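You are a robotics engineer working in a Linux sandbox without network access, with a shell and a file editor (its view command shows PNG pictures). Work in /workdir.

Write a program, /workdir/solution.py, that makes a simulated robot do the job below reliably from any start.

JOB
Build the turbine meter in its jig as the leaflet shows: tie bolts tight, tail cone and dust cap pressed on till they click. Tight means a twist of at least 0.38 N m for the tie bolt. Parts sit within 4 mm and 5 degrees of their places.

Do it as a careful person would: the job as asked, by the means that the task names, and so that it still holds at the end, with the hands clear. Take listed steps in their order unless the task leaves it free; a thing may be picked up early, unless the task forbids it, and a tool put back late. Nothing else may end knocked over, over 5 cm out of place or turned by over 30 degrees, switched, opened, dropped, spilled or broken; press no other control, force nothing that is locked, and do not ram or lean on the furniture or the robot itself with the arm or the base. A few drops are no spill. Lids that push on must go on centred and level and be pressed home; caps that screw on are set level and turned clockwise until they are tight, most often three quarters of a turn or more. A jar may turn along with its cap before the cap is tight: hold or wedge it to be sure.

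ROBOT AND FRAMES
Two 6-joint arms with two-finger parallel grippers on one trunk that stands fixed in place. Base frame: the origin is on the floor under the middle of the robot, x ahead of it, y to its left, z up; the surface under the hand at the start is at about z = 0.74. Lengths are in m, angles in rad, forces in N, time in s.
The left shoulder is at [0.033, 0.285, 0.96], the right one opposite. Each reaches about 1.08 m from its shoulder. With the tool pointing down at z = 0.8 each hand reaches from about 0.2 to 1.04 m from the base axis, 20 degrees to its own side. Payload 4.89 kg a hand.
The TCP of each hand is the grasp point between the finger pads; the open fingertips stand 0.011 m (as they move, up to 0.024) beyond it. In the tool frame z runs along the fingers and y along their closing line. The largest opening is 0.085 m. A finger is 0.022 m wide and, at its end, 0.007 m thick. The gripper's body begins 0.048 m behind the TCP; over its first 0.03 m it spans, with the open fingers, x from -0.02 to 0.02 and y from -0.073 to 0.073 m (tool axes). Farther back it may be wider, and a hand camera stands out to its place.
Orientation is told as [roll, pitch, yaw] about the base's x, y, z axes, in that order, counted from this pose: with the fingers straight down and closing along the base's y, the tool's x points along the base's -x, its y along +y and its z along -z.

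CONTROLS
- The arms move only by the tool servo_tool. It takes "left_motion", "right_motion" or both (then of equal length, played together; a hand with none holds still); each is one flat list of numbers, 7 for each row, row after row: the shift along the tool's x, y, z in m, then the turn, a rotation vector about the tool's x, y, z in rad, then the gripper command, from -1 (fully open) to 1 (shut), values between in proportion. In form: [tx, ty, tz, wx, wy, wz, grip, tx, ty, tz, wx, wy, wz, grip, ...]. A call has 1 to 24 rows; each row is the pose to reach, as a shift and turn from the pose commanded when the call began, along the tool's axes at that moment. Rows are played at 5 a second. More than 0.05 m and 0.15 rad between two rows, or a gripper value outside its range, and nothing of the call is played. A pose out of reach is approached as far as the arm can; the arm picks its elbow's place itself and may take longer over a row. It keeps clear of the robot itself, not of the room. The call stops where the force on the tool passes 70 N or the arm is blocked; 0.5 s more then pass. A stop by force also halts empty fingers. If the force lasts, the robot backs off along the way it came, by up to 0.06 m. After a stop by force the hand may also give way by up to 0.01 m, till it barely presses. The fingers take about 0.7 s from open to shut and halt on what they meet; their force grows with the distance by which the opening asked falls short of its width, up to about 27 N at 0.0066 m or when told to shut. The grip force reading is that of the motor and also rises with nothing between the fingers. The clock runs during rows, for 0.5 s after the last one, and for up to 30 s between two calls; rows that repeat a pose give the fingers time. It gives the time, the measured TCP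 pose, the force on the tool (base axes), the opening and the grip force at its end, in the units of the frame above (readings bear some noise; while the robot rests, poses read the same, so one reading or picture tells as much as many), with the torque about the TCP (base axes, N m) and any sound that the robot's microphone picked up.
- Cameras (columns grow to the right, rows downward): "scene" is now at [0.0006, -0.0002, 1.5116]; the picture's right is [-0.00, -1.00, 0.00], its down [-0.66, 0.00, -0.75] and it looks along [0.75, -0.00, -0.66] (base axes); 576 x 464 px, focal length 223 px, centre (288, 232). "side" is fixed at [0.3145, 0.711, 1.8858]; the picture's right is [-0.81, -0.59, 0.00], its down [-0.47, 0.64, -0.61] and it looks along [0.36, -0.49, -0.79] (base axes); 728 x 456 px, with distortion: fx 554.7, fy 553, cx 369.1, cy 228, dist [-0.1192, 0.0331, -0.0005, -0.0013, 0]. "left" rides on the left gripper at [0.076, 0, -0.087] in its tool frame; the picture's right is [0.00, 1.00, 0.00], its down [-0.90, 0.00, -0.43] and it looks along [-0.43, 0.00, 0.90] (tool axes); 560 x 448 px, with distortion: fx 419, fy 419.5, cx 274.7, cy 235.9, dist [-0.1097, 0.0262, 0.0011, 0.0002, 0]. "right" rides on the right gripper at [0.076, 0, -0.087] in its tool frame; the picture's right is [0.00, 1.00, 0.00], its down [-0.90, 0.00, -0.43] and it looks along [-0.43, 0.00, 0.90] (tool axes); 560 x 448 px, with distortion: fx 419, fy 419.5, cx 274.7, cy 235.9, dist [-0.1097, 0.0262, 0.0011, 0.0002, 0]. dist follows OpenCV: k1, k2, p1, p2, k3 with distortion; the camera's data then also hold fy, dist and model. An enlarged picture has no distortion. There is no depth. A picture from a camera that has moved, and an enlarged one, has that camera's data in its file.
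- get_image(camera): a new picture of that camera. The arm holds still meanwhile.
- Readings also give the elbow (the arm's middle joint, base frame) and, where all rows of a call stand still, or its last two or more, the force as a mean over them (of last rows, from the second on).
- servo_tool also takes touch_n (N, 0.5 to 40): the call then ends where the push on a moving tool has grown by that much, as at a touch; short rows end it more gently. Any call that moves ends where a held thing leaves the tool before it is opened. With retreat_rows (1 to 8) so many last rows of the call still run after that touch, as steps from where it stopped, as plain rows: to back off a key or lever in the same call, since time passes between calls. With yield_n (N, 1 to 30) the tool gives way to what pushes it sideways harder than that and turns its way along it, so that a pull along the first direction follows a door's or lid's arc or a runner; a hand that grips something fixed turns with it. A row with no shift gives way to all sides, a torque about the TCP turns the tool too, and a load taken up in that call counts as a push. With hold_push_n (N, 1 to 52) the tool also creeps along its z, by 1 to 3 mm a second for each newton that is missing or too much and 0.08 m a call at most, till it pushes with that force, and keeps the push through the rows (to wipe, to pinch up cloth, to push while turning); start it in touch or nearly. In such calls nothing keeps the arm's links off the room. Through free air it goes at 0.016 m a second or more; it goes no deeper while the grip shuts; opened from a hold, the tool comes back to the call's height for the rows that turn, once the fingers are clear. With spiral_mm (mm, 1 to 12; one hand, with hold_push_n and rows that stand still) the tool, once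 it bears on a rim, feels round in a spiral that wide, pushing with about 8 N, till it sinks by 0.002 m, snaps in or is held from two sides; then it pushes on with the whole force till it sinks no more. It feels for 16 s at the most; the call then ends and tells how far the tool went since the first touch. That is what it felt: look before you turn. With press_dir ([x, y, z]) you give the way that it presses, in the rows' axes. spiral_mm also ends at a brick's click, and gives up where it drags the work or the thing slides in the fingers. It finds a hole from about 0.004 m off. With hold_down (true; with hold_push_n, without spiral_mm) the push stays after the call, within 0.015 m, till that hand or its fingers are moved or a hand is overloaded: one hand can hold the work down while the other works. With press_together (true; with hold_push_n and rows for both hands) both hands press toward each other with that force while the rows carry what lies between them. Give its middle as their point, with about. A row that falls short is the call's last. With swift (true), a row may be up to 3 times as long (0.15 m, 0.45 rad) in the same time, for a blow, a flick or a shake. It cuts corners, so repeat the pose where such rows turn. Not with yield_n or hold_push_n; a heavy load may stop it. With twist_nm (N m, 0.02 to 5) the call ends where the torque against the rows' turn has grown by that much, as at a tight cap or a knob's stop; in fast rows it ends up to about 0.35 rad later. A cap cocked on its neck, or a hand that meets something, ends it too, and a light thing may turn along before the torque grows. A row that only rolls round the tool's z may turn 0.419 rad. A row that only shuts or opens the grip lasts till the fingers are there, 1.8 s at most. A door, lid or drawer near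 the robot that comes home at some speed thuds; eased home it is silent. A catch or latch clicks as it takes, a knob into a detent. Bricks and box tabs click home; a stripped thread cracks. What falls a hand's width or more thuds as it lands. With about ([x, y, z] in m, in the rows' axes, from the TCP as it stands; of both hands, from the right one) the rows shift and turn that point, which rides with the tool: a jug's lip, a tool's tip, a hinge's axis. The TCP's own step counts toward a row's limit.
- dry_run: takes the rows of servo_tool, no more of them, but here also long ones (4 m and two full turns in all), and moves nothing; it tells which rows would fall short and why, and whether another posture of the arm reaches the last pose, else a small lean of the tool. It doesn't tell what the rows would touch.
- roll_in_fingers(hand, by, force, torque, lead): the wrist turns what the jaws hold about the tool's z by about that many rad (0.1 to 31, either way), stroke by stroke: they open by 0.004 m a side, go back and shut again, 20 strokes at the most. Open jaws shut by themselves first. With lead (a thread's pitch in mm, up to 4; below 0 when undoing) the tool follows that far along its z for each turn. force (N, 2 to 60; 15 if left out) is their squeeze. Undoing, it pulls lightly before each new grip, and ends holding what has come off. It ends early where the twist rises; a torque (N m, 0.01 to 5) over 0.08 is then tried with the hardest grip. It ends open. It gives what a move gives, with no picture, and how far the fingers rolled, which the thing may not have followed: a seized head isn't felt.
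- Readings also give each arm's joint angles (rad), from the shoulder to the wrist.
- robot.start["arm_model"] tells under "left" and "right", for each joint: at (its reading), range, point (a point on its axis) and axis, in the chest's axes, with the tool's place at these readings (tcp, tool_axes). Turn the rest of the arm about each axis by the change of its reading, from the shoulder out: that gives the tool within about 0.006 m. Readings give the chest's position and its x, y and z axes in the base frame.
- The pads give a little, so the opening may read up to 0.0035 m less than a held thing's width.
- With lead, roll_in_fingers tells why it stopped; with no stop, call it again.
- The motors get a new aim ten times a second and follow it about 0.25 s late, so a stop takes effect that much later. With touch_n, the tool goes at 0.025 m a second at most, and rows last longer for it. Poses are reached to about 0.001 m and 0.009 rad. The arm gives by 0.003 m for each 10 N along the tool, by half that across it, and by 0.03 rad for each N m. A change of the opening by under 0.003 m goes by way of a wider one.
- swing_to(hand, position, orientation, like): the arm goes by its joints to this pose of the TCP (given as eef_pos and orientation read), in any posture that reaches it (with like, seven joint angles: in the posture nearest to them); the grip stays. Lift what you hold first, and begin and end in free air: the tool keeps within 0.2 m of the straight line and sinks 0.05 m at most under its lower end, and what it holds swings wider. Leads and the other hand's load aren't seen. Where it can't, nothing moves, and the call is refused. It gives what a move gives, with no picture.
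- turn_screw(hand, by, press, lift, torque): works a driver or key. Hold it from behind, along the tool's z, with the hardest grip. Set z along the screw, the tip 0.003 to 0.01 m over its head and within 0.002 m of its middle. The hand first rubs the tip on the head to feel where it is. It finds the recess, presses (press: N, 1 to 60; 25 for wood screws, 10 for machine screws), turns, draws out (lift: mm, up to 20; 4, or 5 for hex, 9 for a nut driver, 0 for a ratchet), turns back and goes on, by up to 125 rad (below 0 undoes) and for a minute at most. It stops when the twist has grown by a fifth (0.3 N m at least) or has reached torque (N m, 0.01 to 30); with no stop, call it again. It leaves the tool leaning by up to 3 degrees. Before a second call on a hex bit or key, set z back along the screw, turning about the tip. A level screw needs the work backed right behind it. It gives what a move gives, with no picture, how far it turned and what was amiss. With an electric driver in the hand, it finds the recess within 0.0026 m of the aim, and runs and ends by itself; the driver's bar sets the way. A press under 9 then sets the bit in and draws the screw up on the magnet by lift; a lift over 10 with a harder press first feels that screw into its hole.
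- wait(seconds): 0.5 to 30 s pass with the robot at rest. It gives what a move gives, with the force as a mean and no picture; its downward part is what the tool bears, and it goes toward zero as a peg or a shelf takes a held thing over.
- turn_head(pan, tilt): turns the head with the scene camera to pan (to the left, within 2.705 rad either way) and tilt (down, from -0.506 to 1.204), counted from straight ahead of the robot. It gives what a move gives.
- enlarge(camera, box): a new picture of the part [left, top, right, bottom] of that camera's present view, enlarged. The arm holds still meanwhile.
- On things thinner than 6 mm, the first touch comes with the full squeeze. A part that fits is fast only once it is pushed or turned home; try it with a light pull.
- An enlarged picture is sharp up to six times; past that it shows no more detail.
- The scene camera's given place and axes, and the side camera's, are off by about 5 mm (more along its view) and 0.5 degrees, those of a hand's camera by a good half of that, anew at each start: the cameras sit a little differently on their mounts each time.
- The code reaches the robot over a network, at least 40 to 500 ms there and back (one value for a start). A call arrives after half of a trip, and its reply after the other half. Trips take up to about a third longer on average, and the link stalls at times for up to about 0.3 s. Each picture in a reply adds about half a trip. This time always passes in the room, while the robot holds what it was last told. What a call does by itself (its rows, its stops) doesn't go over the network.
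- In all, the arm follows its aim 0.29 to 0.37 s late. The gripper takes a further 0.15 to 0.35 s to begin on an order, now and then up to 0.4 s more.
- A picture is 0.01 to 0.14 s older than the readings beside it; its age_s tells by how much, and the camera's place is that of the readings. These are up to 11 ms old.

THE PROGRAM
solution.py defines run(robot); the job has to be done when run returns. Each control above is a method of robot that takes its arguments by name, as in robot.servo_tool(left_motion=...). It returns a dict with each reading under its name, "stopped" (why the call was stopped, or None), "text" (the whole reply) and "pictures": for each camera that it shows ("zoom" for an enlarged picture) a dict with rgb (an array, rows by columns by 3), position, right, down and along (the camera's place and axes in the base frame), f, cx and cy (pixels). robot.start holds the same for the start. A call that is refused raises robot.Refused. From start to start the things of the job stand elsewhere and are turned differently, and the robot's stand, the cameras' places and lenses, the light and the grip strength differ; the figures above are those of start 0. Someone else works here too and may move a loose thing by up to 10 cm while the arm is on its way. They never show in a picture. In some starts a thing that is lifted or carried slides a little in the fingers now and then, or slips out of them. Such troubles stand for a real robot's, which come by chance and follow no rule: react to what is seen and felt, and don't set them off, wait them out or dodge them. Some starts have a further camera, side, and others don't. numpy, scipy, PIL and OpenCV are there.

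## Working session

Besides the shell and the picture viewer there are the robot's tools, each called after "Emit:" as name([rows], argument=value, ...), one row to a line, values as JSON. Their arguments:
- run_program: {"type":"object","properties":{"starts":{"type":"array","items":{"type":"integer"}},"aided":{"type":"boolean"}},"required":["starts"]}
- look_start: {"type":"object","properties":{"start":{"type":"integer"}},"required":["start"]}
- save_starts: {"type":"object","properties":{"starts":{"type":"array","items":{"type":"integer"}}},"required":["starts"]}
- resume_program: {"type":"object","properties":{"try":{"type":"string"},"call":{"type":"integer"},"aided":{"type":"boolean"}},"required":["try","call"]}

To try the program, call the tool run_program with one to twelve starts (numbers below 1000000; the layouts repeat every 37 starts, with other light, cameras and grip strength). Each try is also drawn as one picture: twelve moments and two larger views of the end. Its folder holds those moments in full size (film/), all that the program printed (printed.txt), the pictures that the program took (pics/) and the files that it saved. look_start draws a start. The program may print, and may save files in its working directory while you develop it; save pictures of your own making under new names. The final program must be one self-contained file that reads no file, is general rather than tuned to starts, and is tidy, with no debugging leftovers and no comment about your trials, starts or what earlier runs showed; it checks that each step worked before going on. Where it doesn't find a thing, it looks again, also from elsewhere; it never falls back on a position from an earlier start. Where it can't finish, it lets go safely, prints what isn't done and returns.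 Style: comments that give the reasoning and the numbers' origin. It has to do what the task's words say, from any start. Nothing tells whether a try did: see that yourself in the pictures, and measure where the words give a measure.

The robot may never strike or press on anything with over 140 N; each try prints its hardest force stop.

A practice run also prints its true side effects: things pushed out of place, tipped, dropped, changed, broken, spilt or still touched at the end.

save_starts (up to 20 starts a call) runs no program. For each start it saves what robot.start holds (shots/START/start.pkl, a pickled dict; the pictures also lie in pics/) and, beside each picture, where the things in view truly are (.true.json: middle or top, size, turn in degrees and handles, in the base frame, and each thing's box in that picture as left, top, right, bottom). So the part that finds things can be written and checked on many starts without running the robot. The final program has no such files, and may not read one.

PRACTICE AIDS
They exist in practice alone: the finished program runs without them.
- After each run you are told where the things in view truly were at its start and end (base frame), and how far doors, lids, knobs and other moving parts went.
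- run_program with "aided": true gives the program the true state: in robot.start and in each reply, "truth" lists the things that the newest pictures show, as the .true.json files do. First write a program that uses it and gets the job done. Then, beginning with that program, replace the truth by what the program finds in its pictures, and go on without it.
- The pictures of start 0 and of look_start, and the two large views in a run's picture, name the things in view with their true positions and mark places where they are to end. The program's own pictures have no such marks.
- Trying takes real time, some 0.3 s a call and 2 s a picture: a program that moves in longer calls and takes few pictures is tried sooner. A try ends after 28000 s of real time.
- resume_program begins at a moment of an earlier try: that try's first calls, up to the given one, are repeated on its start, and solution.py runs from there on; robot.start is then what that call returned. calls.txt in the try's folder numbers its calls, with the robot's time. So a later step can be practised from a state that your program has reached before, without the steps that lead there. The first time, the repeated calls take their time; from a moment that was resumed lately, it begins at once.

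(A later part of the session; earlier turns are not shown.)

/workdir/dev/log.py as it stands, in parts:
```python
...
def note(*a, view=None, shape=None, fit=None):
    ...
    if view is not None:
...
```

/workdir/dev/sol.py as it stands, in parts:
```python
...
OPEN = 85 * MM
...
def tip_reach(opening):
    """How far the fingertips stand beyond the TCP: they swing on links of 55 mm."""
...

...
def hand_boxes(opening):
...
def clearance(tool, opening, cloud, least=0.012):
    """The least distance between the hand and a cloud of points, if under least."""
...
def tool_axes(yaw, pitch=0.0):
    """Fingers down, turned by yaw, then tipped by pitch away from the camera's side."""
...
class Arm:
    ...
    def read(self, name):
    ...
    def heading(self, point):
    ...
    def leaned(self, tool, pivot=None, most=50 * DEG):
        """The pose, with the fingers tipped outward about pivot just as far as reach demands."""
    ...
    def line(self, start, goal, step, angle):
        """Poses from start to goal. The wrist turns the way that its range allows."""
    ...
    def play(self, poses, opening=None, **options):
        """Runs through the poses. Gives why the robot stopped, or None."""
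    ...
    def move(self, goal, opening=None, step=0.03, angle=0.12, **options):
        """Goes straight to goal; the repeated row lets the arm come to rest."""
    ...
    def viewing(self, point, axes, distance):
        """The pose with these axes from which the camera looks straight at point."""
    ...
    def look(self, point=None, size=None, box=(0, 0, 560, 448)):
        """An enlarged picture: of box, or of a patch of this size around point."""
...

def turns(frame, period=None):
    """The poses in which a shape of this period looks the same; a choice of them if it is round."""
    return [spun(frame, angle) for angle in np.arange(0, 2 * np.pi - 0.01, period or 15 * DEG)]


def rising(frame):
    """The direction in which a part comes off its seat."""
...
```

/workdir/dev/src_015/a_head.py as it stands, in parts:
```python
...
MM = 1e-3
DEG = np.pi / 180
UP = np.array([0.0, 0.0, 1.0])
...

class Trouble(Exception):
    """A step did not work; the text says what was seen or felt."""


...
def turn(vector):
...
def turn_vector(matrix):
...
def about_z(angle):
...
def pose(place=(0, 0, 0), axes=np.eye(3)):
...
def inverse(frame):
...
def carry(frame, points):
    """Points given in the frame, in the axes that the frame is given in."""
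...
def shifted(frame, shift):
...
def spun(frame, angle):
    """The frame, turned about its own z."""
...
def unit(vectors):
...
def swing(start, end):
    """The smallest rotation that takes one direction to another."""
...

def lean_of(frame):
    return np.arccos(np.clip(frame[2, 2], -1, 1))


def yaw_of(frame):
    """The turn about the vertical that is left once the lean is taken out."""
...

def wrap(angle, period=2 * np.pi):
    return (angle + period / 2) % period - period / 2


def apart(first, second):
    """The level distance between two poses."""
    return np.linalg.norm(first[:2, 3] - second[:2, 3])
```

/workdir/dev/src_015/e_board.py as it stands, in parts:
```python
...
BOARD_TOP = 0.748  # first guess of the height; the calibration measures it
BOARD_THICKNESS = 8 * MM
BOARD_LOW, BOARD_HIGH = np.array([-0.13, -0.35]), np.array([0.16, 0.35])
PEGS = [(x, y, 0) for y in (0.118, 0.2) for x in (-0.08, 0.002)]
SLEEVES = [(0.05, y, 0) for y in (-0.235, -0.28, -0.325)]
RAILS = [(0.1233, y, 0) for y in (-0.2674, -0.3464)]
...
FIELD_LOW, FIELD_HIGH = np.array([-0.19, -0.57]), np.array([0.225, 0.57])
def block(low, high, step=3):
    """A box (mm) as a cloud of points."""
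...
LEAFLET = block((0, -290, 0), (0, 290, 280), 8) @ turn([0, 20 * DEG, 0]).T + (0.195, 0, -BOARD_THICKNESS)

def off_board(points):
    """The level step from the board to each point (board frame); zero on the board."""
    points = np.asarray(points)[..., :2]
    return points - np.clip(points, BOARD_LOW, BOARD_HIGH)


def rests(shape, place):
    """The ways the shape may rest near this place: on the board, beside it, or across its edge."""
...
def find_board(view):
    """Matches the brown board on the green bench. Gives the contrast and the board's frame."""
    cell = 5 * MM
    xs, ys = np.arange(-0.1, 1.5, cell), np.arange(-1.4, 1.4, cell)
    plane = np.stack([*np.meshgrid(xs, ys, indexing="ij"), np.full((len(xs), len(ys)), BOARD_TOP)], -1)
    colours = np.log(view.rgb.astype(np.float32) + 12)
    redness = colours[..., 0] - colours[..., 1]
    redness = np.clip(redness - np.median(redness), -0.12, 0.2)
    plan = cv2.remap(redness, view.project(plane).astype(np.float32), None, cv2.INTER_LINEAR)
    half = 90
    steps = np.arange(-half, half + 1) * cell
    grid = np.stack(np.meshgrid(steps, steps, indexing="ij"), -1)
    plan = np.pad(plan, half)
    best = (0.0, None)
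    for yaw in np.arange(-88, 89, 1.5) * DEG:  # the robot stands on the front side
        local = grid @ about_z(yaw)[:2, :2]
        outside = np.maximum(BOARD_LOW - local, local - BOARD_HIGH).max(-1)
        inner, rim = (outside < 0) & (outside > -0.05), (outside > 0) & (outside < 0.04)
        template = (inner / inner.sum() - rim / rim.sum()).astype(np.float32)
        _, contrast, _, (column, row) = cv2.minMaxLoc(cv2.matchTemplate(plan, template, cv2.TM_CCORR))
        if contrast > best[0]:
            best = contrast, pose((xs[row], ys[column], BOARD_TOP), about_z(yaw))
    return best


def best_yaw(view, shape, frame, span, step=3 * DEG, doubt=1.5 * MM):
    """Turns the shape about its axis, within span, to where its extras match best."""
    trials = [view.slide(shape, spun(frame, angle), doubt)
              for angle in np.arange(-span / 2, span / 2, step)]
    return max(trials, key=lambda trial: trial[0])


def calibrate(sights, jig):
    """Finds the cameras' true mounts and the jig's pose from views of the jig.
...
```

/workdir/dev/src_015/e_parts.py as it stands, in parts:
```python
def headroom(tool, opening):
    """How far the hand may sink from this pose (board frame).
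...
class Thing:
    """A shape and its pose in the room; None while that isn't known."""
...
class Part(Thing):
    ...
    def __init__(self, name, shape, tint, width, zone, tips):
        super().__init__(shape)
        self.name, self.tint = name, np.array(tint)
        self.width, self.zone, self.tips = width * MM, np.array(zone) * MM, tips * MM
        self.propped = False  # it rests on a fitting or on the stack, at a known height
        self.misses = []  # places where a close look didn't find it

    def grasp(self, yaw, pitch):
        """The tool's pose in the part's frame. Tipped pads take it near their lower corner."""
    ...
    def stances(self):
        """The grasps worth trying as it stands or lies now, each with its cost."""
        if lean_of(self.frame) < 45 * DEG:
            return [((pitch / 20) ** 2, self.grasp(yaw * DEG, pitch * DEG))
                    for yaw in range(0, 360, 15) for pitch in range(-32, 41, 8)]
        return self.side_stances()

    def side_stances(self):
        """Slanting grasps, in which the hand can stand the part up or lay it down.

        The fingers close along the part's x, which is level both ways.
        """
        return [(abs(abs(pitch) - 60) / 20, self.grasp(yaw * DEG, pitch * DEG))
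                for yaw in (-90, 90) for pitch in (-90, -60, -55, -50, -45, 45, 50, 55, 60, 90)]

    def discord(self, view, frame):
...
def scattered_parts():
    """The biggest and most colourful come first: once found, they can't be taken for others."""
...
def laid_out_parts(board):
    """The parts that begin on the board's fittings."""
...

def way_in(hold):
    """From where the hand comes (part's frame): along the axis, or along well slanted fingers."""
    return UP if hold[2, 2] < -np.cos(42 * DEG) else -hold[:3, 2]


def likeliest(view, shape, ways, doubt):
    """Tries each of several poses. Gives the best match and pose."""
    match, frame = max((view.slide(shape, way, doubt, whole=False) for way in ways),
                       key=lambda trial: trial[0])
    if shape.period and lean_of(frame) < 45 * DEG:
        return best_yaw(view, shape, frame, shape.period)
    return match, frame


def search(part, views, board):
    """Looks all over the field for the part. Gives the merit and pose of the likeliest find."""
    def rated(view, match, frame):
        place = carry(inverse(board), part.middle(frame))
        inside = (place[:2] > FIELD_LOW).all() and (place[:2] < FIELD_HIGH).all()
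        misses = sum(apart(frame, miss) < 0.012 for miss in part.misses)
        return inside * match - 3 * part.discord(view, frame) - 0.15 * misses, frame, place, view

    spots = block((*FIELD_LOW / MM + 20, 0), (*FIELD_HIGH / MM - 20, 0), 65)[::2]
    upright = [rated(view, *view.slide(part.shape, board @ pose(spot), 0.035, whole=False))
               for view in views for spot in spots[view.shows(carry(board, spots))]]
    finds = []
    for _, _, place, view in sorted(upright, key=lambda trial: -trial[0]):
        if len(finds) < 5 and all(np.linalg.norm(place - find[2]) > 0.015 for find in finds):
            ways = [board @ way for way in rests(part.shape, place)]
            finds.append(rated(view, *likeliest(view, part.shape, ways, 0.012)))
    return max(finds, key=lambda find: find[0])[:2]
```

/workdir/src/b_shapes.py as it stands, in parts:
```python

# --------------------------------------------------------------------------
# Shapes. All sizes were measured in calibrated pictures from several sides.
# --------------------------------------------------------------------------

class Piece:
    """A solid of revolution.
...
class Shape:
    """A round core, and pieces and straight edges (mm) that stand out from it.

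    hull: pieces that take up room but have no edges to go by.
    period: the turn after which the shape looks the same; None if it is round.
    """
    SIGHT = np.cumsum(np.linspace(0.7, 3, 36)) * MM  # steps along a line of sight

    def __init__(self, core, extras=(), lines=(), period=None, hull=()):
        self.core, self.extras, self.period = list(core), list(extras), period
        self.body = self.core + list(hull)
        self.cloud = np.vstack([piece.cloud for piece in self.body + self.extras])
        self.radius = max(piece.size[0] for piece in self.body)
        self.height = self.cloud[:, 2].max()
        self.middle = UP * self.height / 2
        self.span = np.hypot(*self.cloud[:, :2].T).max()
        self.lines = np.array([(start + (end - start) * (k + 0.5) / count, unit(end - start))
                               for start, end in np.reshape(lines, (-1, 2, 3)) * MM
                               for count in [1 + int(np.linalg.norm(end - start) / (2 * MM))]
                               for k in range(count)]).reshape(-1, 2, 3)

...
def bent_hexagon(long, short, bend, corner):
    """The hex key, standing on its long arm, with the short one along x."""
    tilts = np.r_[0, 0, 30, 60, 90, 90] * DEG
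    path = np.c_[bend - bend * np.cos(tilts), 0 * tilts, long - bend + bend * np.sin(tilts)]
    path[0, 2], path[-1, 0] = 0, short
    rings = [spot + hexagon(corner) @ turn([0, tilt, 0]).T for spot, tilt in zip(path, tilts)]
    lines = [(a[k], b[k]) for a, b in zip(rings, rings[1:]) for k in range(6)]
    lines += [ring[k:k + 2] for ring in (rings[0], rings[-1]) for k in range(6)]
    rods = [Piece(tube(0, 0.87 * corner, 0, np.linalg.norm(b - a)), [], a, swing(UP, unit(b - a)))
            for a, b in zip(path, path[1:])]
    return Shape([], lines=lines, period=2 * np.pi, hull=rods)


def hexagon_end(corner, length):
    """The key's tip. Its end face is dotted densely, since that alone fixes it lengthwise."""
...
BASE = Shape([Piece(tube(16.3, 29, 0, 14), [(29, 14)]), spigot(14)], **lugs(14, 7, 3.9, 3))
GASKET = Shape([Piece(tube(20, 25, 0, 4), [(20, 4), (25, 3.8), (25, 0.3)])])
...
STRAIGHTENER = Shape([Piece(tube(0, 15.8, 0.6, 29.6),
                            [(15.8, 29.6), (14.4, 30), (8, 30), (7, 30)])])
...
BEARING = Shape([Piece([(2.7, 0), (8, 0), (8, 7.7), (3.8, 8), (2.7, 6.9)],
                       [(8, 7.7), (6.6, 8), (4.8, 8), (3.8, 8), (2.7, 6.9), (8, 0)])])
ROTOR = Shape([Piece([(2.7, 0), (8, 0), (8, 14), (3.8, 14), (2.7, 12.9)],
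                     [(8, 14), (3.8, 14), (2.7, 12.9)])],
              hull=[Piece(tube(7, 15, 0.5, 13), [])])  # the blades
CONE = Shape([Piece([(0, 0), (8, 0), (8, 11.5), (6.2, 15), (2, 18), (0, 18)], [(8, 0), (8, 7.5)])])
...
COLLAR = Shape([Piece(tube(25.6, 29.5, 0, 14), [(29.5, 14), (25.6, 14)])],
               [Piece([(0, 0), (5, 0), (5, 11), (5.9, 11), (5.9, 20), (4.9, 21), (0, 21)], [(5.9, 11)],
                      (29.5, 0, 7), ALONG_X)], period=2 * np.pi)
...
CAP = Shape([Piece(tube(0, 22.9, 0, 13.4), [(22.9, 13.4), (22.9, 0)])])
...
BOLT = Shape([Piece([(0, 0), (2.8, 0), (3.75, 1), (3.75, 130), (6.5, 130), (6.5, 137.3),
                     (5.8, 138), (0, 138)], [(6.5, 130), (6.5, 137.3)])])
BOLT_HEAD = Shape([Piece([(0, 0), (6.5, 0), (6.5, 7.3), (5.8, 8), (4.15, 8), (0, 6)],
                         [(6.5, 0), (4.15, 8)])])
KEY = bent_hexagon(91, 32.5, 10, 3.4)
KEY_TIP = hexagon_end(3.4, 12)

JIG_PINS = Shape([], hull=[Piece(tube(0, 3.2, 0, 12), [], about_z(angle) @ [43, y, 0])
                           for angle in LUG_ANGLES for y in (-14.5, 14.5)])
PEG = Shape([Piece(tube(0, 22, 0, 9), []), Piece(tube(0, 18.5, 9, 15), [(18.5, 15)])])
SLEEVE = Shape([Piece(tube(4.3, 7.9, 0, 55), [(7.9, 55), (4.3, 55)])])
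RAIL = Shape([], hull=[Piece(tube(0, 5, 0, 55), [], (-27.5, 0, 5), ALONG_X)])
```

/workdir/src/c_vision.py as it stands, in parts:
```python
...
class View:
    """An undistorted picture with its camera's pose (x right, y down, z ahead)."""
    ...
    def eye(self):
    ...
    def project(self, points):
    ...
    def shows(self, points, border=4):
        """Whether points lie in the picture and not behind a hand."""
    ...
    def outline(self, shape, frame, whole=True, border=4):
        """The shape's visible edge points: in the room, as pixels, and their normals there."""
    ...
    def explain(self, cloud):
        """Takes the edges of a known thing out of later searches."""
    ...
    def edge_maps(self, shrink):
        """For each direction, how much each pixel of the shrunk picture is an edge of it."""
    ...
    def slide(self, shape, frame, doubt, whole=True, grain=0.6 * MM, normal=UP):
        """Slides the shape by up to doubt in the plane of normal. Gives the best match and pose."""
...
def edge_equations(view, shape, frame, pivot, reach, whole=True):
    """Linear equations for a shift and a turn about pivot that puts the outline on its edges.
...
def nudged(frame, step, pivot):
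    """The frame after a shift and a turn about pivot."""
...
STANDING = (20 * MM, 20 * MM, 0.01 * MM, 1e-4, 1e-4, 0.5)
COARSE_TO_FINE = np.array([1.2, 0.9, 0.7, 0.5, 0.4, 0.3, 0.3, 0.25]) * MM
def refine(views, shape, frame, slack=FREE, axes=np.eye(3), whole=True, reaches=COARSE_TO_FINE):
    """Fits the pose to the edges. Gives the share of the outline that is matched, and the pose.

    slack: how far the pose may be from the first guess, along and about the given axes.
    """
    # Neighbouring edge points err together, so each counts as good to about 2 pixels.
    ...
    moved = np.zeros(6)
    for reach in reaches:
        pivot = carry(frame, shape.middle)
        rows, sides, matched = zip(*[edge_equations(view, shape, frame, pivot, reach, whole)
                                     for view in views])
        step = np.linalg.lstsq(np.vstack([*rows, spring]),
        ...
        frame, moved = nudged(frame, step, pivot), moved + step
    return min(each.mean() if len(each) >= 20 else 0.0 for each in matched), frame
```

```bash
cd /workdir; python3 - <<'E'
def sub(p, *pairs):
    s=open(p).read()
    for a,b in pairs:
        assert s.count(a)==1, (p,a,s.count(a))
        s=s.replace(a,b)
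    open(p,'w').write(s)
sub('src/a_head.py',
('''class Trouble(Exception):
    """A step did not work; the text says what was seen or felt."""
''','''class Stuck(Exception):
    """The job can't go on."""


class Trouble(Exception):
    """An attempt did not work; the text says what was seen or felt."""
'''),
('''def lean_of(frame):''','''def angle_between(first, second):
    return np.linalg.norm(turn_vector(inverse(first) @ second))


def lean_of(frame):'''),
('''def wrap(angle''','''def turns(frame, period=None):
    """The poses in which a shape of this period looks the same; a choice of them if it is round."""
    return [spun(frame, angle) for angle in np.arange(0, 2 * np.pi - 0.01, period or 15 * DEG)]


def wrap(angle'''),
('''    return np.linalg.norm(first[:2, 3] - second[:2, 3])
''','''    return np.linalg.norm(first[:2, 3] - second[:2, 3])


def best_of(trials):
    """Of tuples that begin with a merit, the one with the highest."""
    return max(trials, key=lambda trial: trial[0])
'''))
sub('src/b_shapes.py',
('''    period: the turn after which the shape looks the same; None if it is round.
''','''    period: the turn after which the shape looks the same; None if it is round.
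    blur: how far (mm) its edges may show from where they are modelled.
'''),
("period=None, hull=()):","period=None, hull=(), blur=0.25):"),
("        self.body = self.core + list(hull)\n","        self.body, self.blur = self.core + list(hull), blur * MM\n"),
("        self.lines = np.array(","        self.extent = np.linalg.norm(self.cloud - self.middle, axis=1).max()\n        self.lines = np.array("),
("return Shape([], lines=lines, period=2 * np.pi, hull=rods)","return Shape([], lines=lines, period=2 * np.pi, hull=rods, blur=0.45)"),
("[(6.5, 130), (6.5, 137.3)])])","[(6.5, 130), (6.5, 137.3)])], blur=0.45)"),
("(5.8, 8), (4.15, 8), (0, 6)],\n                         [(6.5, 0), (4.15, 8)])])","(5.8, 8), (3.8, 8), (0, 6)],\n                         [(6.5, 0), (3.8, 8)])])"),
("KEY_TIP = hexagon_end(3.4, 12)\n","""KEY_TIP = hexagon_end(3.4, 12)

RODS = BOLT, KEY
SNAPS = CONE, CAP
REVERSIBLE = GASKET, STRAIGHTENER, BEARING, ROTOR, COLLAR  # the same either way up
"""))
sub('src/c_vision.py',
('''edge_equations(view, shape, frame, pivot, reach, whole)
                                     for view in views])''','''edge_equations(view, shape, frame, pivot, reach, whole)
                                     for view in views])'''),
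("    for reach in reaches:\n","    for reach in np.maximum(reaches, shape.blur):\n"),
('''    return min(each.mean() if len(each) >= 20 else 0.0 for each in matched), frame
''','''    return min(each.mean() if len(each) >= 20 else 0.0 for each in matched), frame


def best_yaw(view, shape, frame, span, doubt=1.5 * MM, normal=UP):
    """Turns the shape about its axis, within span, to where its extras match best."""
    return best_of(view.slide(shape, spun(frame, angle), doubt, normal=normal)
                   for angle in np.arange(-span / 2, span / 2 + 1e-6, 3 * DEG))


def sighted(views, shape, frame, doubt, grain):
    """Slides the shape in two views, and puts it where their lines of sight cross."""
    matches, found = zip(*[view.slide(shape, frame, doubt, False, grain, view.camera[:3, 2])
                           for view in views])
    rays = [unit(carry(each, shape.middle) - view.eye) for each, view in zip(found, views)]
    across = [np.eye(3) - np.outer(ray, ray) for ray in rays]
    point = np.linalg.solve(sum(across), sum(each @ view.eye for each, view in zip(across, views)))
    gap = np.linalg.norm(across[0] @ (point - views[0].eye))
    return np.mean(matches) - gap / 0.03, shifted(frame, point - carry(frame, shape.middle))


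def attitudes(shape):
    """Axes that sample the ways in which the shape may lie, 6 mm apart at its far ends."""
    step = min(6 * MM / shape.extent, 20 * DEG)
    if shape in RODS:
        leans = np.array([70, 80, 90, 100, 110] + [-80, -90, -100] * (shape is KEY)) * DEG
    else:
        leans = np.linspace(0, np.pi, 1 + 2 * round(np.pi / 2 / step))
        leans = leans[leans < (91 if shape in REVERSIBLE else 181) * DEG]
    return [about_z(yaw) @ turn([lean, 0, 0]) for lean in leans
            for yaw in np.linspace(0, 2 * np.pi, 1 + int(2 * np.pi * abs(np.sin(lean)) / step), False)]
'''))
sub('src/e_board.py',
('''def best_yaw(view, shape, frame, span, step=3 * DEG, doubt=1.5 * MM):
    """Turns the shape about its axis, within span, to where its extras match best."""
    trials = [view.slide(shape, spun(frame, angle), doubt)
              for angle in np.arange(-span / 2, span / 2, step)]
    return max(trials, key=lambda trial: trial[0])


''',''))
sub('src/e_parts.py',
('''        self.propped = False  # it rests on a fitting or on the stack, at a known height
        self.misses = []  # places where a close look didn't find it
''','''        self.propped = False  # its height and lean are known, whatever it rests on
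        self.haunts = []  # the poses to look at first, should it get lost
        self.misses = []  # places where a close look didn't find it
'''),
('''        if lean_of(self.frame) < 45 * DEG:
            return [((pitch / 20) ** 2, self.grasp(yaw * DEG, pitch * DEG))
                    for yaw in range(0, 360, 15) for pitch in range(-32, 41, 8)]
        return self.side_stances()

    def side_stances(self):
        """Slanting grasps, in which the hand can stand the part up or lay it down.

        The fingers close along the part's x, which is level both ways.
        """
        return [(abs(abs(pitch) - 60) / 20, self.grasp(yaw * DEG, pitch * DEG))
                for yaw in (-90, 90) for pitch in (-90, -60, -55, -50, -45, 45, 50, 55, 60, 90)]
''','''        if lean_of(self.frame) < 45 * DEG and self.shape is not KEY:
            return [((pitch / 20) ** 2, self.grasp(yaw * DEG, pitch * DEG))
                    for yaw in range(0, 360, 15) for pitch in range(-32, 41, 8)]
        # In a slanting grasp the hand can stand the part up or lay it down. The fingers close
        # along a line that is level both ways: for the key, that of its short arm.
        yaw = np.pi / 2 if self.shape is KEY else np.arctan2(self.frame[2, 1], self.frame[2, 0])
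        return [(abs(abs(pitch) - 60) / 20 + abs(shift) / 20,
                 shifted(self.grasp(yaw + flip, pitch * DEG), UP * shift * MM))
                for flip in (0, np.pi) for shift in (0, -4, 4)
                for pitch in (-90, -60, -55, -50, -45, -38, 38, 45, 50, 55, 60, 90)]

    def sits(self, seats, slack, frame=None):
        """Whether it is within slack of a seat, and turned from it by 4 degrees for each 3 mm."""
        frame = self.frame if frame is None else frame
        return any(np.linalg.norm(self.middle(frame) - self.middle(seat)) < slack
                   and (angle_between(frame, seat) if self.shape.period
                        else np.linalg.norm(frame[:3, 2] - seat[:3, 2])) < slack / (43 * MM)
                   for seat in seats)
'''),
('''    match, frame = max((view.slide(shape, way, doubt, whole=False) for way in ways),
                       key=lambda trial: trial[0])
''','''    match, frame = best_of(view.slide(shape, way, doubt, whole=False) for way in ways)
'''),
('''    return max(finds, key=lambda find: find[0])[:2]
''','''    return best_of(finds)[:2]


def strays(views, board):
    """Where the views show edges that nothing known accounts for; the biggest patch first."""
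    cell = 2 * MM
    xs, ys = (np.arange(low, high, cell) for low, high in zip(FIELD_LOW, FIELD_HIGH))
    plane = carry(board, np.stack([*np.meshgrid(xs, ys), np.zeros((len(ys), len(xs)))], -1))
    density = np.zeros(plane.shape[:2], np.float32)
    for view in views:
        view.explain(carry(board, MARKINGS))
        seen = cv2.erode(view.shows(plane).astype(np.uint8), np.ones((7, 7)))
        edges = cv2.GaussianBlur(sum(view.edge_maps(1)), (0, 0), 2)
        edges = cv2.remap(edges, view.project(plane).astype(np.float32), None, cv2.INTER_LINEAR)
        density = np.maximum(density, cv2.GaussianBlur(edges * seen, (0, 0), 2.5))
    count, labels, _, middles = cv2.connectedComponentsWithStats((density > 0.06).astype(np.uint8))
    order = sorted(range(1, count), key=lambda label: -density[labels == label].sum())
    return [carry(board, (*FIELD_LOW + cell * middles[label], 0)) for label in order]
'''))
sub('src/e_board.py',
('''

def off_board(points):''','''# The board's outline and the lettering on it.
MARKINGS = block((*BOARD_LOW / MM, -8), (*BOARD_HIGH / MM, 0))
MARKINGS = np.vstack([MARKINGS[np.isclose(MARKINGS[:, :2], BOARD_LOW).any(1)
                               | np.isclose(MARKINGS[:, :2], BOARD_HIGH).any(1)],
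                      block((143, 235, 0), (155, 340, 0))])


def off_board(points):'''))
E
cat > src/f_bench.py <<'E'


# --------------------------------------------------------------------------
# The bench: where things are, and safe moves among them
# --------------------------------------------------------------------------

FOUND = 0.36  # true finds rate 0.4 to 0.8 in a survey, chance ones up to 0.35
MATCHED = 0.55  # a close fit matches 0.65 to 1 of a true outline, and under 0.5 of a false one
PRESENT = 0.4  # enough where the pose is known beforehand: a bare place matches under 0.3


class Bench:
    def __init__(self, robot):
        self.robot = robot
        self.arms = [Arm(robot, side) for side in ("left", "right")]
        self.workers = []  # the arms that reach the jig
        self.board = pose((0, 0, BOARD_TOP))
        self.pegs, self.sleeves, self.rails = [], [], []
        self.stack = []  # the jig with its base, and all that is fitted
        self.loose = scattered_parts()
        self.surveys = 0

    def things(self, *without):
        return [thing for thing in self.pegs + self.sleeves + self.rails + self.stack + self.loose
                if thing not in without and thing.frame is not None]

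    def near(self, frame, *without):
        """The things that could hide, or be in the way of, one at this pose."""
        return [thing for thing in self.things(*without)
                if apart(thing.frame, frame) < 0.08 + thing.shape.extent / 2]

    def obstacles(self, point, *without):
        """The points of all things that a hand working at point could meet."""
        cloud = np.vstack([thing.cloud for thing in self.things(*without)]
                          + [carry(self.board, LEAFLET)])
        # Seen from above, the hand's body ends 0.1 m from the TCP; leaning adds to that.
        return cloud[np.hypot(*(cloud - point)[:, :2].T) < 0.17 + 1.2 * (cloud[:, 2] - point[2])]

    def other(self, arm):
        return next(each for each in self.arms if each is not arm)

    def nearest(self, point):
        return min(self.workers, key=lambda arm: np.linalg.norm(point - arm.shoulder))

    # ---- moving

    def travel(self, arm, goal, opening=None, below=0.025):
        """Goes to goal by way of a height that clears everything on the bench.

        below: how far the fingers or their load hang under the TCP.
        """
        self.park(self.other(arm))
        self.cross(arm, goal, opening, below)

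    def park(self, arm):
        if apart(arm.aim, arm.park) > 0.01:
            self.cross(arm, arm.park, None, 0.025)

    def cross(self, arm, goal, opening, below):
        # The bolts in their sleeves stand 138 mm high, the finished meter 165 mm.
        height = max([self.board[2, 3] + 0.165] + [each.cloud[:, 2].max() for each in self.things()])
        path = [arm.aim]
        if apart(arm.aim, goal) > 0.015 or angle_between(arm.aim, goal) > 0.2:
            for end in (arm.aim, goal):
                over = arm.leaned(shifted(end, UP * max(height + 0.015 + below - end[2, 3], 0)))
                path += arm.line(path[-1], end if over is None else over, 0.04, 0.13)
        stopped = arm.play(path[1:] + arm.line(path[-1], goal, 0.03, 0.12) + [goal], opening)
        if stopped:
            raise Trouble(f"the {arm.side} arm was stopped on its way: {stopped.split(';')[0]}")

    def sight(self, arm, point, yaw, pitch, distance):
        """Takes the hand to where its camera looks at point, and says whether it could."""
        cloud = self.obstacles(point)
        for farther in np.arange(0, 0.2, 0.04):
            goal = arm.leaned(arm.viewing(point, tool_axes(yaw, pitch), distance + farther), point)
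            if goal is not None and clearance(goal, OPEN, cloud, 0.03) > 0.025:
                self.travel(arm, goal, OPEN)
                return True
        return False

    # ---- the jig

    def find_jig(self):
        picture = self.robot.start["pictures"]["scene"]
        for pan in (0, -0.6, 0.6, 0):
            self.board = find_board(View(picture))
            self.workers = [arm for arm in self.arms
                            if np.hypot(*(self.board[:3, 3] - arm.shoulder)[:2]) < 0.97]
            if self.workers and self.measure_jig():
                return self.furnish()
            for arm in self.arms:
                self.park(arm)
            self.robot.turn_head(pan=pan, tilt=0.75)
            picture = self.robot.get_image(camera="scene")["pictures"]["scene"]
        raise Stuck("the jig can't be found")

    def measure_jig(self):
        """Measures the jig and calibrates the hand cameras on it. Says whether the views agree."""
        arm, jig = self.workers[0], self.board[:3, 3]
        if not self.sight(arm, jig, arm.heading(jig), 0, 0.3):
            return False
        view = arm.look(jig, 0.22)
        frame = view.slide(BASE, self.board, 0.04, grain=1 * MM)[1]
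        match, frame = refine([view], BASE, best_yaw(view, BASE, frame, 18 * DEG)[1], STANDING)
        note("jig", match)
        if match < PRESENT:
            return False
        self.board, jig = frame, frame[:3, 3]
        sights = [(arm, arm.look(jig, 0.15)) for arm in self.workers
                  for yaw, pitch, far in ((0, -20, 0.24), (80, 0, 0.23), (0, 20, 0.27), (-80, 0, 0.23))
                  if self.sight(arm, jig, arm.heading(jig) + yaw * DEG, pitch * DEG, far)]
        matches, self.board = calibrate(sights, self.board)
        note("calibrated", matches, self.board)
        return np.median(matches) > PRESENT

    def furnish(self):
        """Enters what has its place on the board."""
        self.stack = [Thing(JIG_PINS, self.board), Thing(BASE, self.board)]
        self.pegs, self.sleeves, self.rails = (
            [Thing(shape, self.board @ pose(place)) for place in places]
            for shape, places in ((PEG, PEGS), (SLEEVE, SLEEVES), (RAIL, RAILS)))
        self.loose += laid_out_parts(self.board)

    # ---- the parts

    def survey(self):
        """Pictures the whole field and finds the standing parts. Each survey stands elsewhere."""
        yaw, pitch, distance = ((0, 0, 0.6), (50, -12, 0.5), (-50, -12, 0.5))[self.surveys % 3]
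        self.surveys += 1
        views = []
        for side in (-1, 1):
            spot = carry(self.board, (0.11 if yaw == 0 else 0.02, 0.24 * side, 0))
            arm = self.nearest(spot)
            if self.sight(arm, spot, yaw_of(self.board) + yaw * side * DEG, pitch * DEG, distance):
                views += [arm.look(carry(self.board, (x, y * side, 0)), 0.27)
                          for x in (-0.075, 0.11) for y in (0.125, 0.4)]
        # A part keeps its place if a picture shows it there, or if none has a clear view of it.
        for part in self.loose:
            if part.frame is not None and not part.propped:
                matches = [view.slide(part.shape, part.frame, 3 * MM)[0] for view in views
                           if view.shows(part.cloud).all()]
                if max(matches, default=1) < FOUND:
                    note("gone", part.name, matches)
                    part.frame = None
        for thing, view in itertools.product(self.things(), views):
            view.explain(thing.cloud)
        for part in self.loose:
            if views and part.frame is None and part.shape not in RODS:
                merit, frame = search(part, views, self.board)
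                note("survey", part.name, merit, frame)
                if merit > FOUND:
                    part.frame = frame
                    for view in views:
                        view.explain(part.cloud)
        return views

    def find(self, part):
        """Makes sure that the part's pose is known."""
        if part.frame is not None or any(self.examine(part, each) for each in part.haunts):
            return
        for _ in range(3):
            views = self.survey()
            guesses = [pose(spot - part.shape.middle + UP * min(part.shape.radius, 0.015))
                       for spot in strays(views, self.board)[:4]]
            if part.frame is not None:
                guesses.insert(0, part.frame)
            if any(self.examine(part, guess) for guess in guesses):
                return
        raise Stuck(f"the {part.name} can't be found")

    def examine(self, part, guess):
        """Looks from two sides for the part, however it lies, and says whether it is near guess."""
        shape, point = part.shape, part.middle(guess)
        arm, doubt = self.nearest(point), 0.02 + shape.extent / 3
        part.frame, part.propped = None, False
        views = [arm.look(point, 2 * (shape.extent + doubt)) for yaw in (-70, 70)
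                 if self.sight(arm, point, arm.heading(point) + yaw * DEG, 0, 0.33)]
        if len(views) < 2:
            return False
        match, frame = recognise(part, views, guess, doubt, self.near(guess), self.stack)
        note("examine", part.name, match, frame, guess, view=views[0], shape=shape, fit=frame)
        note("examine2", part.name, view=views[1], shape=shape, fit=frame)
        if match > MATCHED:
            part.frame, part.propped = frame, True
        else:
            part.misses.append(guess)
        return part.propped

    def close_view(self, arm, part, frame, margin):
        """An enlarged picture of the part at this pose."""
        size = 2 * part.shape.span + part.shape.height * (0.5 + np.sin(lean_of(frame)) / 2)
        view = arm.look(part.middle(frame), size + margin)
        view.screens = self.near(frame, part)
        return view

    def locate(self, arm, part):
        """Measures the part's pose in a close picture, and says whether it is there."""
        shape, known = part.shape, part.frame
        view = self.close_view(arm, part, known, 0.025)
        if part.propped:
            match, frame = fit_propped(view, shape, known)
        else:
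            match, frame = fit_resting(view, shape, known, self.board)
        note("locate", part.name, match, frame, part.discord(view, frame), view=view, shape=shape, fit=frame)
        if match < (PRESENT if part.propped else MATCHED) or part.discord(view, frame) > 0.1:
            part.misses.append(known)
            part.frame, part.propped = None, False
            return False
        part.frame = unspun(shape, frame, known)
        return True

    def broadside(self, arm, tool):
        """How squarely the idle hand sees the plane of this hand's pads: 0 is edge on, 1 face on."""
        return abs(tool[:3, 1] @ unit((self.other(arm).park - tool)[:3, 3]))

    def side_view(self, arm, point, mark):
        """A picture of what the arm holds at point, taken by the idle hand from its parking place.

        That far off, the camera's aim errs by some mm. The mark, whose place is known, sets it right.
        """
        other = self.other(arm)
        x, y, z = point - other.park[:3, 3]
        pitch = min(np.arctan2(np.hypot(x, y), -z) - 25 * DEG, 40 * DEG)
        goal = pose(other.park[:3, 3], tool_axes(np.arctan2(y, x), pitch))
        if angle_between(other.aim, goal) > 0.15 or other.asked < OPEN:
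            other.move(goal, OPEN)
        top = carry(mark.frame, UP * mark.shape.height)
        view = other.look((point + top) / 2 + UP * 0.005, 0.13 + np.linalg.norm(point - top) / 2)
        view.hands.append((arm.tool, hand_boxes(arm.opening)))
        view.screens = self.near(mark.frame, mark)
        axes = view.camera[:3, :3]
        frame = view.slide(mark.shape, mark.frame, 0.012, normal=axes[:, 2])[1]
        match, frame = refine([view], mark.shape, frame, [5 * MM] * 2 + [1e-5] * 4, axes)
        note("side", "mark", match, axes.T @ (frame - mark.frame)[:3, 3] / MM, view=view, shape=mark.shape, fit=frame)
        view.camera = shifted(view.camera, (mark.frame - frame)[:3, 3])
        view.screens.append(mark)
        return view


# --------------------------------------------------------------------------
# Choosing grasps
# --------------------------------------------------------------------------

HOVER = 65 * MM  # the hand looks from this far before its grasp; a bolt is then out of its sleeve
ABOVE = 20 * MM  # a part is measured in the fingers this far over where it enters
RETREAT = 40 * MM  # the hand looks at its work from this far back
EXACT, ROUGH = 3 * MM, 10 * MM  # how near its seat a part must end: in the meter, and elsewhere

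# Where a part is to go. seats: its poses there, which differ only by a turn about the axis.
# entry: how far over its seat it first meets anything. drop: how far over its seat it may be
# let go, where the fingers can't follow it. host: the cloud of what it goes on; others: of the
# rest that stands near. mark: the thing that it meets first. arms: those that may take it there.
Goal = collections.namedtuple("Goal", "seats slack entry drop host others mark arms")
# hold: the tool's pose in the part's frame. seat: the goal's pose that suits this hold.
Grasp = collections.namedtuple("Grasp", "arm hold opening seat")


def passage(tool, way, opening, cloud):
    """The hand's least clearance at this pose and on its way from there."""
    return min(clearance(shifted(tool, share * way), opening, cloud) for share in (0, 0.25, 0.5, 1))


def way_in(hold):
    """From where the hand comes (part's frame): along the axis, or along well slanted fingers."""
    return UP if hold[2, 2] < -np.cos(42 * DEG) else -hold[:3, 2]


def way_to(part, hold):
    """From where the hand comes to the part where it lies (part's frame)."""
    return way_in(hold) if lean_of(part.frame) < 45 * DEG else -hold[:3, 2]


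def rising(frame):
    """The direction in which a part comes off its seat."""
    return frame[:3, 2] if lean_of(frame) < 5 * DEG else UP


class Planner(Bench):
    def goal(self, part, seats, host, drop=0.0, slack=EXACT):
        """Describes a place for the part on or in the host things."""
        place = seats[0][:3, 3]
        entry, mark, near = 0.0, self.sleeves[1], [np.zeros((0, 3))]
        for thing in host:
            cloud = thing.cloud - place
            top = cloud[np.hypot(*cloud[:, :2].T) < part.shape.radius + 5 * MM, 2].max(initial=0)
            if top > entry:
                entry, mark = top, thing
            near.append(thing.cloud[cloud[:, 2] > -0.02])
        others = self.obstacles(place, part, *host)
        return Goal(seats, slack, entry, drop, np.vstack(near), others, mark, self.workers)

    def free_spots(self, part):
        """Places on the board with the most room round them, the nearer to the jig the better."""
        spots = carry(self.board, block((-85, -300, 0), (115, 300, 0), 50)[::2])
        cloud = np.vstack([thing.cloud for thing in self.things(part)])[::7]
        merits = [min(np.hypot(*(cloud - spot)[:, :2].T).min(), 0.08)
                  - np.linalg.norm(spot - self.board[:3, 3]) / 30 for spot in spots]
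        return [pose(spots[k]) for k in np.argsort(merits)[::-1][:6]]

    def holds(self, part, stances, arms):
        """The grasps that reach the part where it lies: (cost, arm, hold), the cheapest first."""
        found = []
        higher = UP if lean_of(part.frame) < 45 * DEG else part.frame[2, :3]
        for cost, hold in stances:
            lack = max(-headroom(inverse(self.board) @ part.frame @ hold, part.width), 0)
            hold = shifted(hold, higher * lack / (higher @ part.frame[2, :3]))
            bite, way = part.bite(hold), part.frame[:3, :3] @ way_to(part, hold) * HOVER
            if bite > 2.3 * MM:
                cost += (2 * max(lack, 1 * MM) / bite) ** 2
                found += [(cost + arm.strain(part.frame @ hold, way), arm, hold) for arm in arms]
        return sorted((each for each in found if each[0] < np.inf), key=lambda each: each[0])

    def best_seat(self, arm, part, hold, goal):
        """The easiest of the goal's poses at which the hand has room, with its cost."""
        lift, opening, seats = UP * (goal.entry + ABOVE), part.width + 8 * MM, goal.seats
        costs = np.array([arm.strain(seat @ hold, lift) for seat in seats])
        if part.shape in RODS:
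            costs += [4 * max(0.6 - self.broadside(arm, seat @ hold), 0) ** 2 for seat in seats]
        for k in np.argsort(costs)[:np.isfinite(costs).sum()]:
            tool = shifted(seats[k], UP * goal.drop) @ hold
            ways = lift, self.way_off(seats[k], hold)
            if headroom(inverse(self.board) @ tool, opening) > -0.5 * MM and all(
                    passage(tool, way, opening, cloud) > room for way in ways
                    for cloud, room in ((goal.host, 0.3 * MM), (goal.others, 4 * MM))):
                return costs[k], seats[k]
        return np.inf, None

    @staticmethod
    def way_off(seat, hold):
        return seat[:3, :3] @ way_in(hold) * RETREAT

    def plan(self, part, goal, stances=None):
        """The Grasp that suits both the part's place and the goal, or None."""
        cloud = self.obstacles(part.middle(), part)
        least, best = np.inf, None
        for cost, arm, hold in self.holds(part, stances or part.stances(), goal.arms):
            if cost + 0.3 > least:
                break
            way = way_to(part, hold) * HOVER
            if passage(hold, way, part.width + 4 * MM, part.shape.cloud) < 1.5 * MM:
                continue
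            # Open by 7 mm a side, or by 3 mm where room is short; 12 mm of room is plenty.
            tool, way = part.frame @ hold, part.frame[:3, :3] @ way
            crowding, opening = min(
                (extra + 12 * MM / max(passage(tool, way, opening, cloud), 1e-6) - 1, opening)
                for extra, opening in ((0, part.width + 14 * MM), (1.5, part.width + 6 * MM)))
            if crowding < 12 and cost + crowding < least:
                strain, seat = self.best_seat(arm, part, hold, goal)
                if cost + crowding + strain < least:
                    least, best = cost + crowding + strain, Grasp(arm, hold, opening, seat)
        return best
E
python3 - <<'E'
s=open('/workdir/src/e_parts.py').read()
a=s.index("def way_in(hold):"); b=s.index("def likeliest(")
s=s[:a]+'''# --------------------------------------------------------------------------
# Finding and measuring parts
# --------------------------------------------------------------------------

'''+s[b:]
s+='''

def recognise(part, views, guess, doubt, known, stack):
    """Finds the part in two views, in any attitude. Gives the merit and the pose.

    known: the things that are near. What has dropped on the stack lies within its outline.
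    """
    shape, point = part.shape, part.middle(guess)
    for view, thing in itertools.product(views, known):
        if thing not in stack:
            view.explain(thing.cloud)
    grain = np.clip(shape.extent / 25, 0.5 * MM, 1.5 * MM)
    trials = [sighted(views, shape, pose(point - axes @ shape.middle, axes), doubt, grain)
              for axes in [guess[:3, :3]] + attitudes(shape)]
    for view in views:
        view.screens = known
    wide = np.r_[2 * grain, 1.5 * grain, grain, COARSE_TO_FINE]
    starts = [(frame, wide) for _, frame in sorted(trials, key=lambda trial: -trial[0])[:8]]
    fits = []
    for frame, reaches in [(guess, COARSE_TO_FINE)] + starts:
        match, frame = refine(views, shape, frame, whole=False, reaches=reaches)
        if shape in REVERSIBLE and lean_of(frame) > 90 * DEG:
            frame = frame @ pose(2 * shape.middle, turn([np.pi, 0, 0]))
        if shape.extras:
            match, frame = refine(views, shape, best_yaw(views[0], shape, frame, shape.period)[1])
        # An outline that borrows the edges of another thing runs through that thing.
        cloud = carry(frame, shape.cloud)
        inside = sum(piece.holds(carry(inverse(thing.frame), cloud)).mean()
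                     for thing in known for piece in thing.shape.body)
        discord = max(part.discord(view, frame) for view in views)
        fits.append((match - 3 * discord - 2 * max(inside - 0.1, 0), frame))
    return best_of(fits)


def fit_propped(view, shape, known):
    """Measures a part whose height and lean are known."""
    ray = unit(carry(known, shape.middle) - view.eye)
    normal = UP if ray[2] < -0.5 else ray  # a glancing view doesn't tell the distance
    span = 24 * DEG if shape.period and lean_of(known) < 45 * DEG else 0
    lean = 1e-4 if shape is BOLT else 0.03
    return refine([view], shape, best_yaw(view, shape, known, span, 7 * MM, normal)[1],
                  (2 * MM, 2 * MM, 0.2 * MM, lean, lean, 0.2))


def fit_resting(view, shape, known, board):
    """Measures a part that stands on the board, beside it, or across its edge."""
    ways = [board @ way for way in rests(shape, carry(inverse(board) @ known, shape.middle))]
    trials = [view.slide(shape, way, 0.01, whole=False) for way in [known] + ways]
    slack = (0.01, 0.01, 2 * MM, 0.2, 0.2, 0.2)
    frame = best_of(refine([view], shape, frame, slack, whole=False)
                    for _, frame in sorted(trials, key=lambda trial: -trial[0])[:3])[1]
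    match, frame = refine([view], shape, likeliest(view, shape, [frame], 1 * MM)[1], slack)
    middle = carry(frame, shape.middle)
    if lean_of(frame) < 2.5 * DEG:
        frame = nudged(frame, np.r_[0, 0, 0, turn_vector(swing(frame[:3, 2], UP))], middle)
    # One picture tells the distance poorly, but the lowest point rests on something.
    lowest = carry(frame, shape.cloud)[:, 2].min() - board[2, 3]
    error, ray = min(-lowest, -BOARD_THICKNESS - lowest, key=abs), middle - view.eye
    return match * (abs(error) < 5 * MM), shifted(frame, ray * error / ray[2])


def unspun(shape, frame, like):
    """A round part's turn about its axis is ours to choose: it is taken from like."""
    if shape.period:
        return frame
    return pose(frame[:3, 3], swing(like[:3, 2], frame[:3, 2]) @ like[:3, :3])


def pivoted(view, frame, angle):
    """The pose after a turn between the pads of the hand that took this view."""
    pads = carry(view.tool, (0, 0, tip_reach(view.opening)))
    return nudged(frame, np.r_[0, 0, 0, view.tool[:3, 1] * angle], pads)


def fit_held(view, shape, guess):
    """Measures a part in the fingers. It may have slid down the pads, and turned there."""
    axes, best = view.tool[:3, :3], (0.0, guess)
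    for slid, turned in sorted(itertools.product((0, 3, 6, 9), range(-24, 25, 6)),
                               key=lambda each: each[0] + abs(each[1])):
        frame = shifted(pivoted(view, guess, turned * DEG), -UP * slid * MM)
        frame = view.slide(shape, frame, 5 * MM, grain=0.3 * MM, normal=axes[:, 2])[1]
        trial = refine([view], shape, frame, (5 * MM, 5 * MM, 1.5 * MM, 0.02, 0.1, 0.1), axes)
        if trial[0] > best[0] + 0.02:
            best = trial
        if best[0] > 0.8:
            break
    return best


def fit_held_rod(view, side, shape, guess):
    """Like fit_held, for a bolt or the key.

    The hand's own camera lies in the plane of the pads, so how a rod lies in that plane shows
    only in the view from the side. Its place along its axis shows only at its ends.
    """
    views, axes = [view, side], view.tool[:3, :3]
    frame = best_of(side.slide(shape, pivoted(view, guess, angle * DEG), 4 * MM, True, 0.3 * MM, axes[:, 1])
                    for angle in range(-24, 25))[1]
    slack = 3 * MM, 1.5 * MM, 1 * MM, 0.02, 0.1, 0.1
    frame = refine(views, shape, frame, slack, axes, reaches=COARSE_TO_FINE[:3])[1]
    along = frame[:3, 2]
    trials = [shifted(frame, along * ((guess - frame)[:3, 3] @ along - slid * MM))
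              for slid in np.arange(-2, 10, 0.5)]
    frame = max(trials, key=lambda trial: sum(
        each.slide(shape, trial, 0.3 * MM, True, 0.3 * MM, each.camera[:3, 2])[0] for each in views))
    return refine(views, shape, frame, slack, axes)
'''
open('/workdir/src/e_parts.py','w').write(s)
s=open('/workdir/src/e_board.py').read()
s=s.replace("Gives the contrast and the board's frame.","Gives the board's frame.").replace("    best = (0.0, None)\n    for yaw","    best = (-np.inf, None)\n    for yaw").replace("about_z(yaw))\n    return best\n","about_z(yaw))\n    return best[1]\n")
open('/workdir/src/e_board.py','w').write(s)
E
```

```text
(no output)
```

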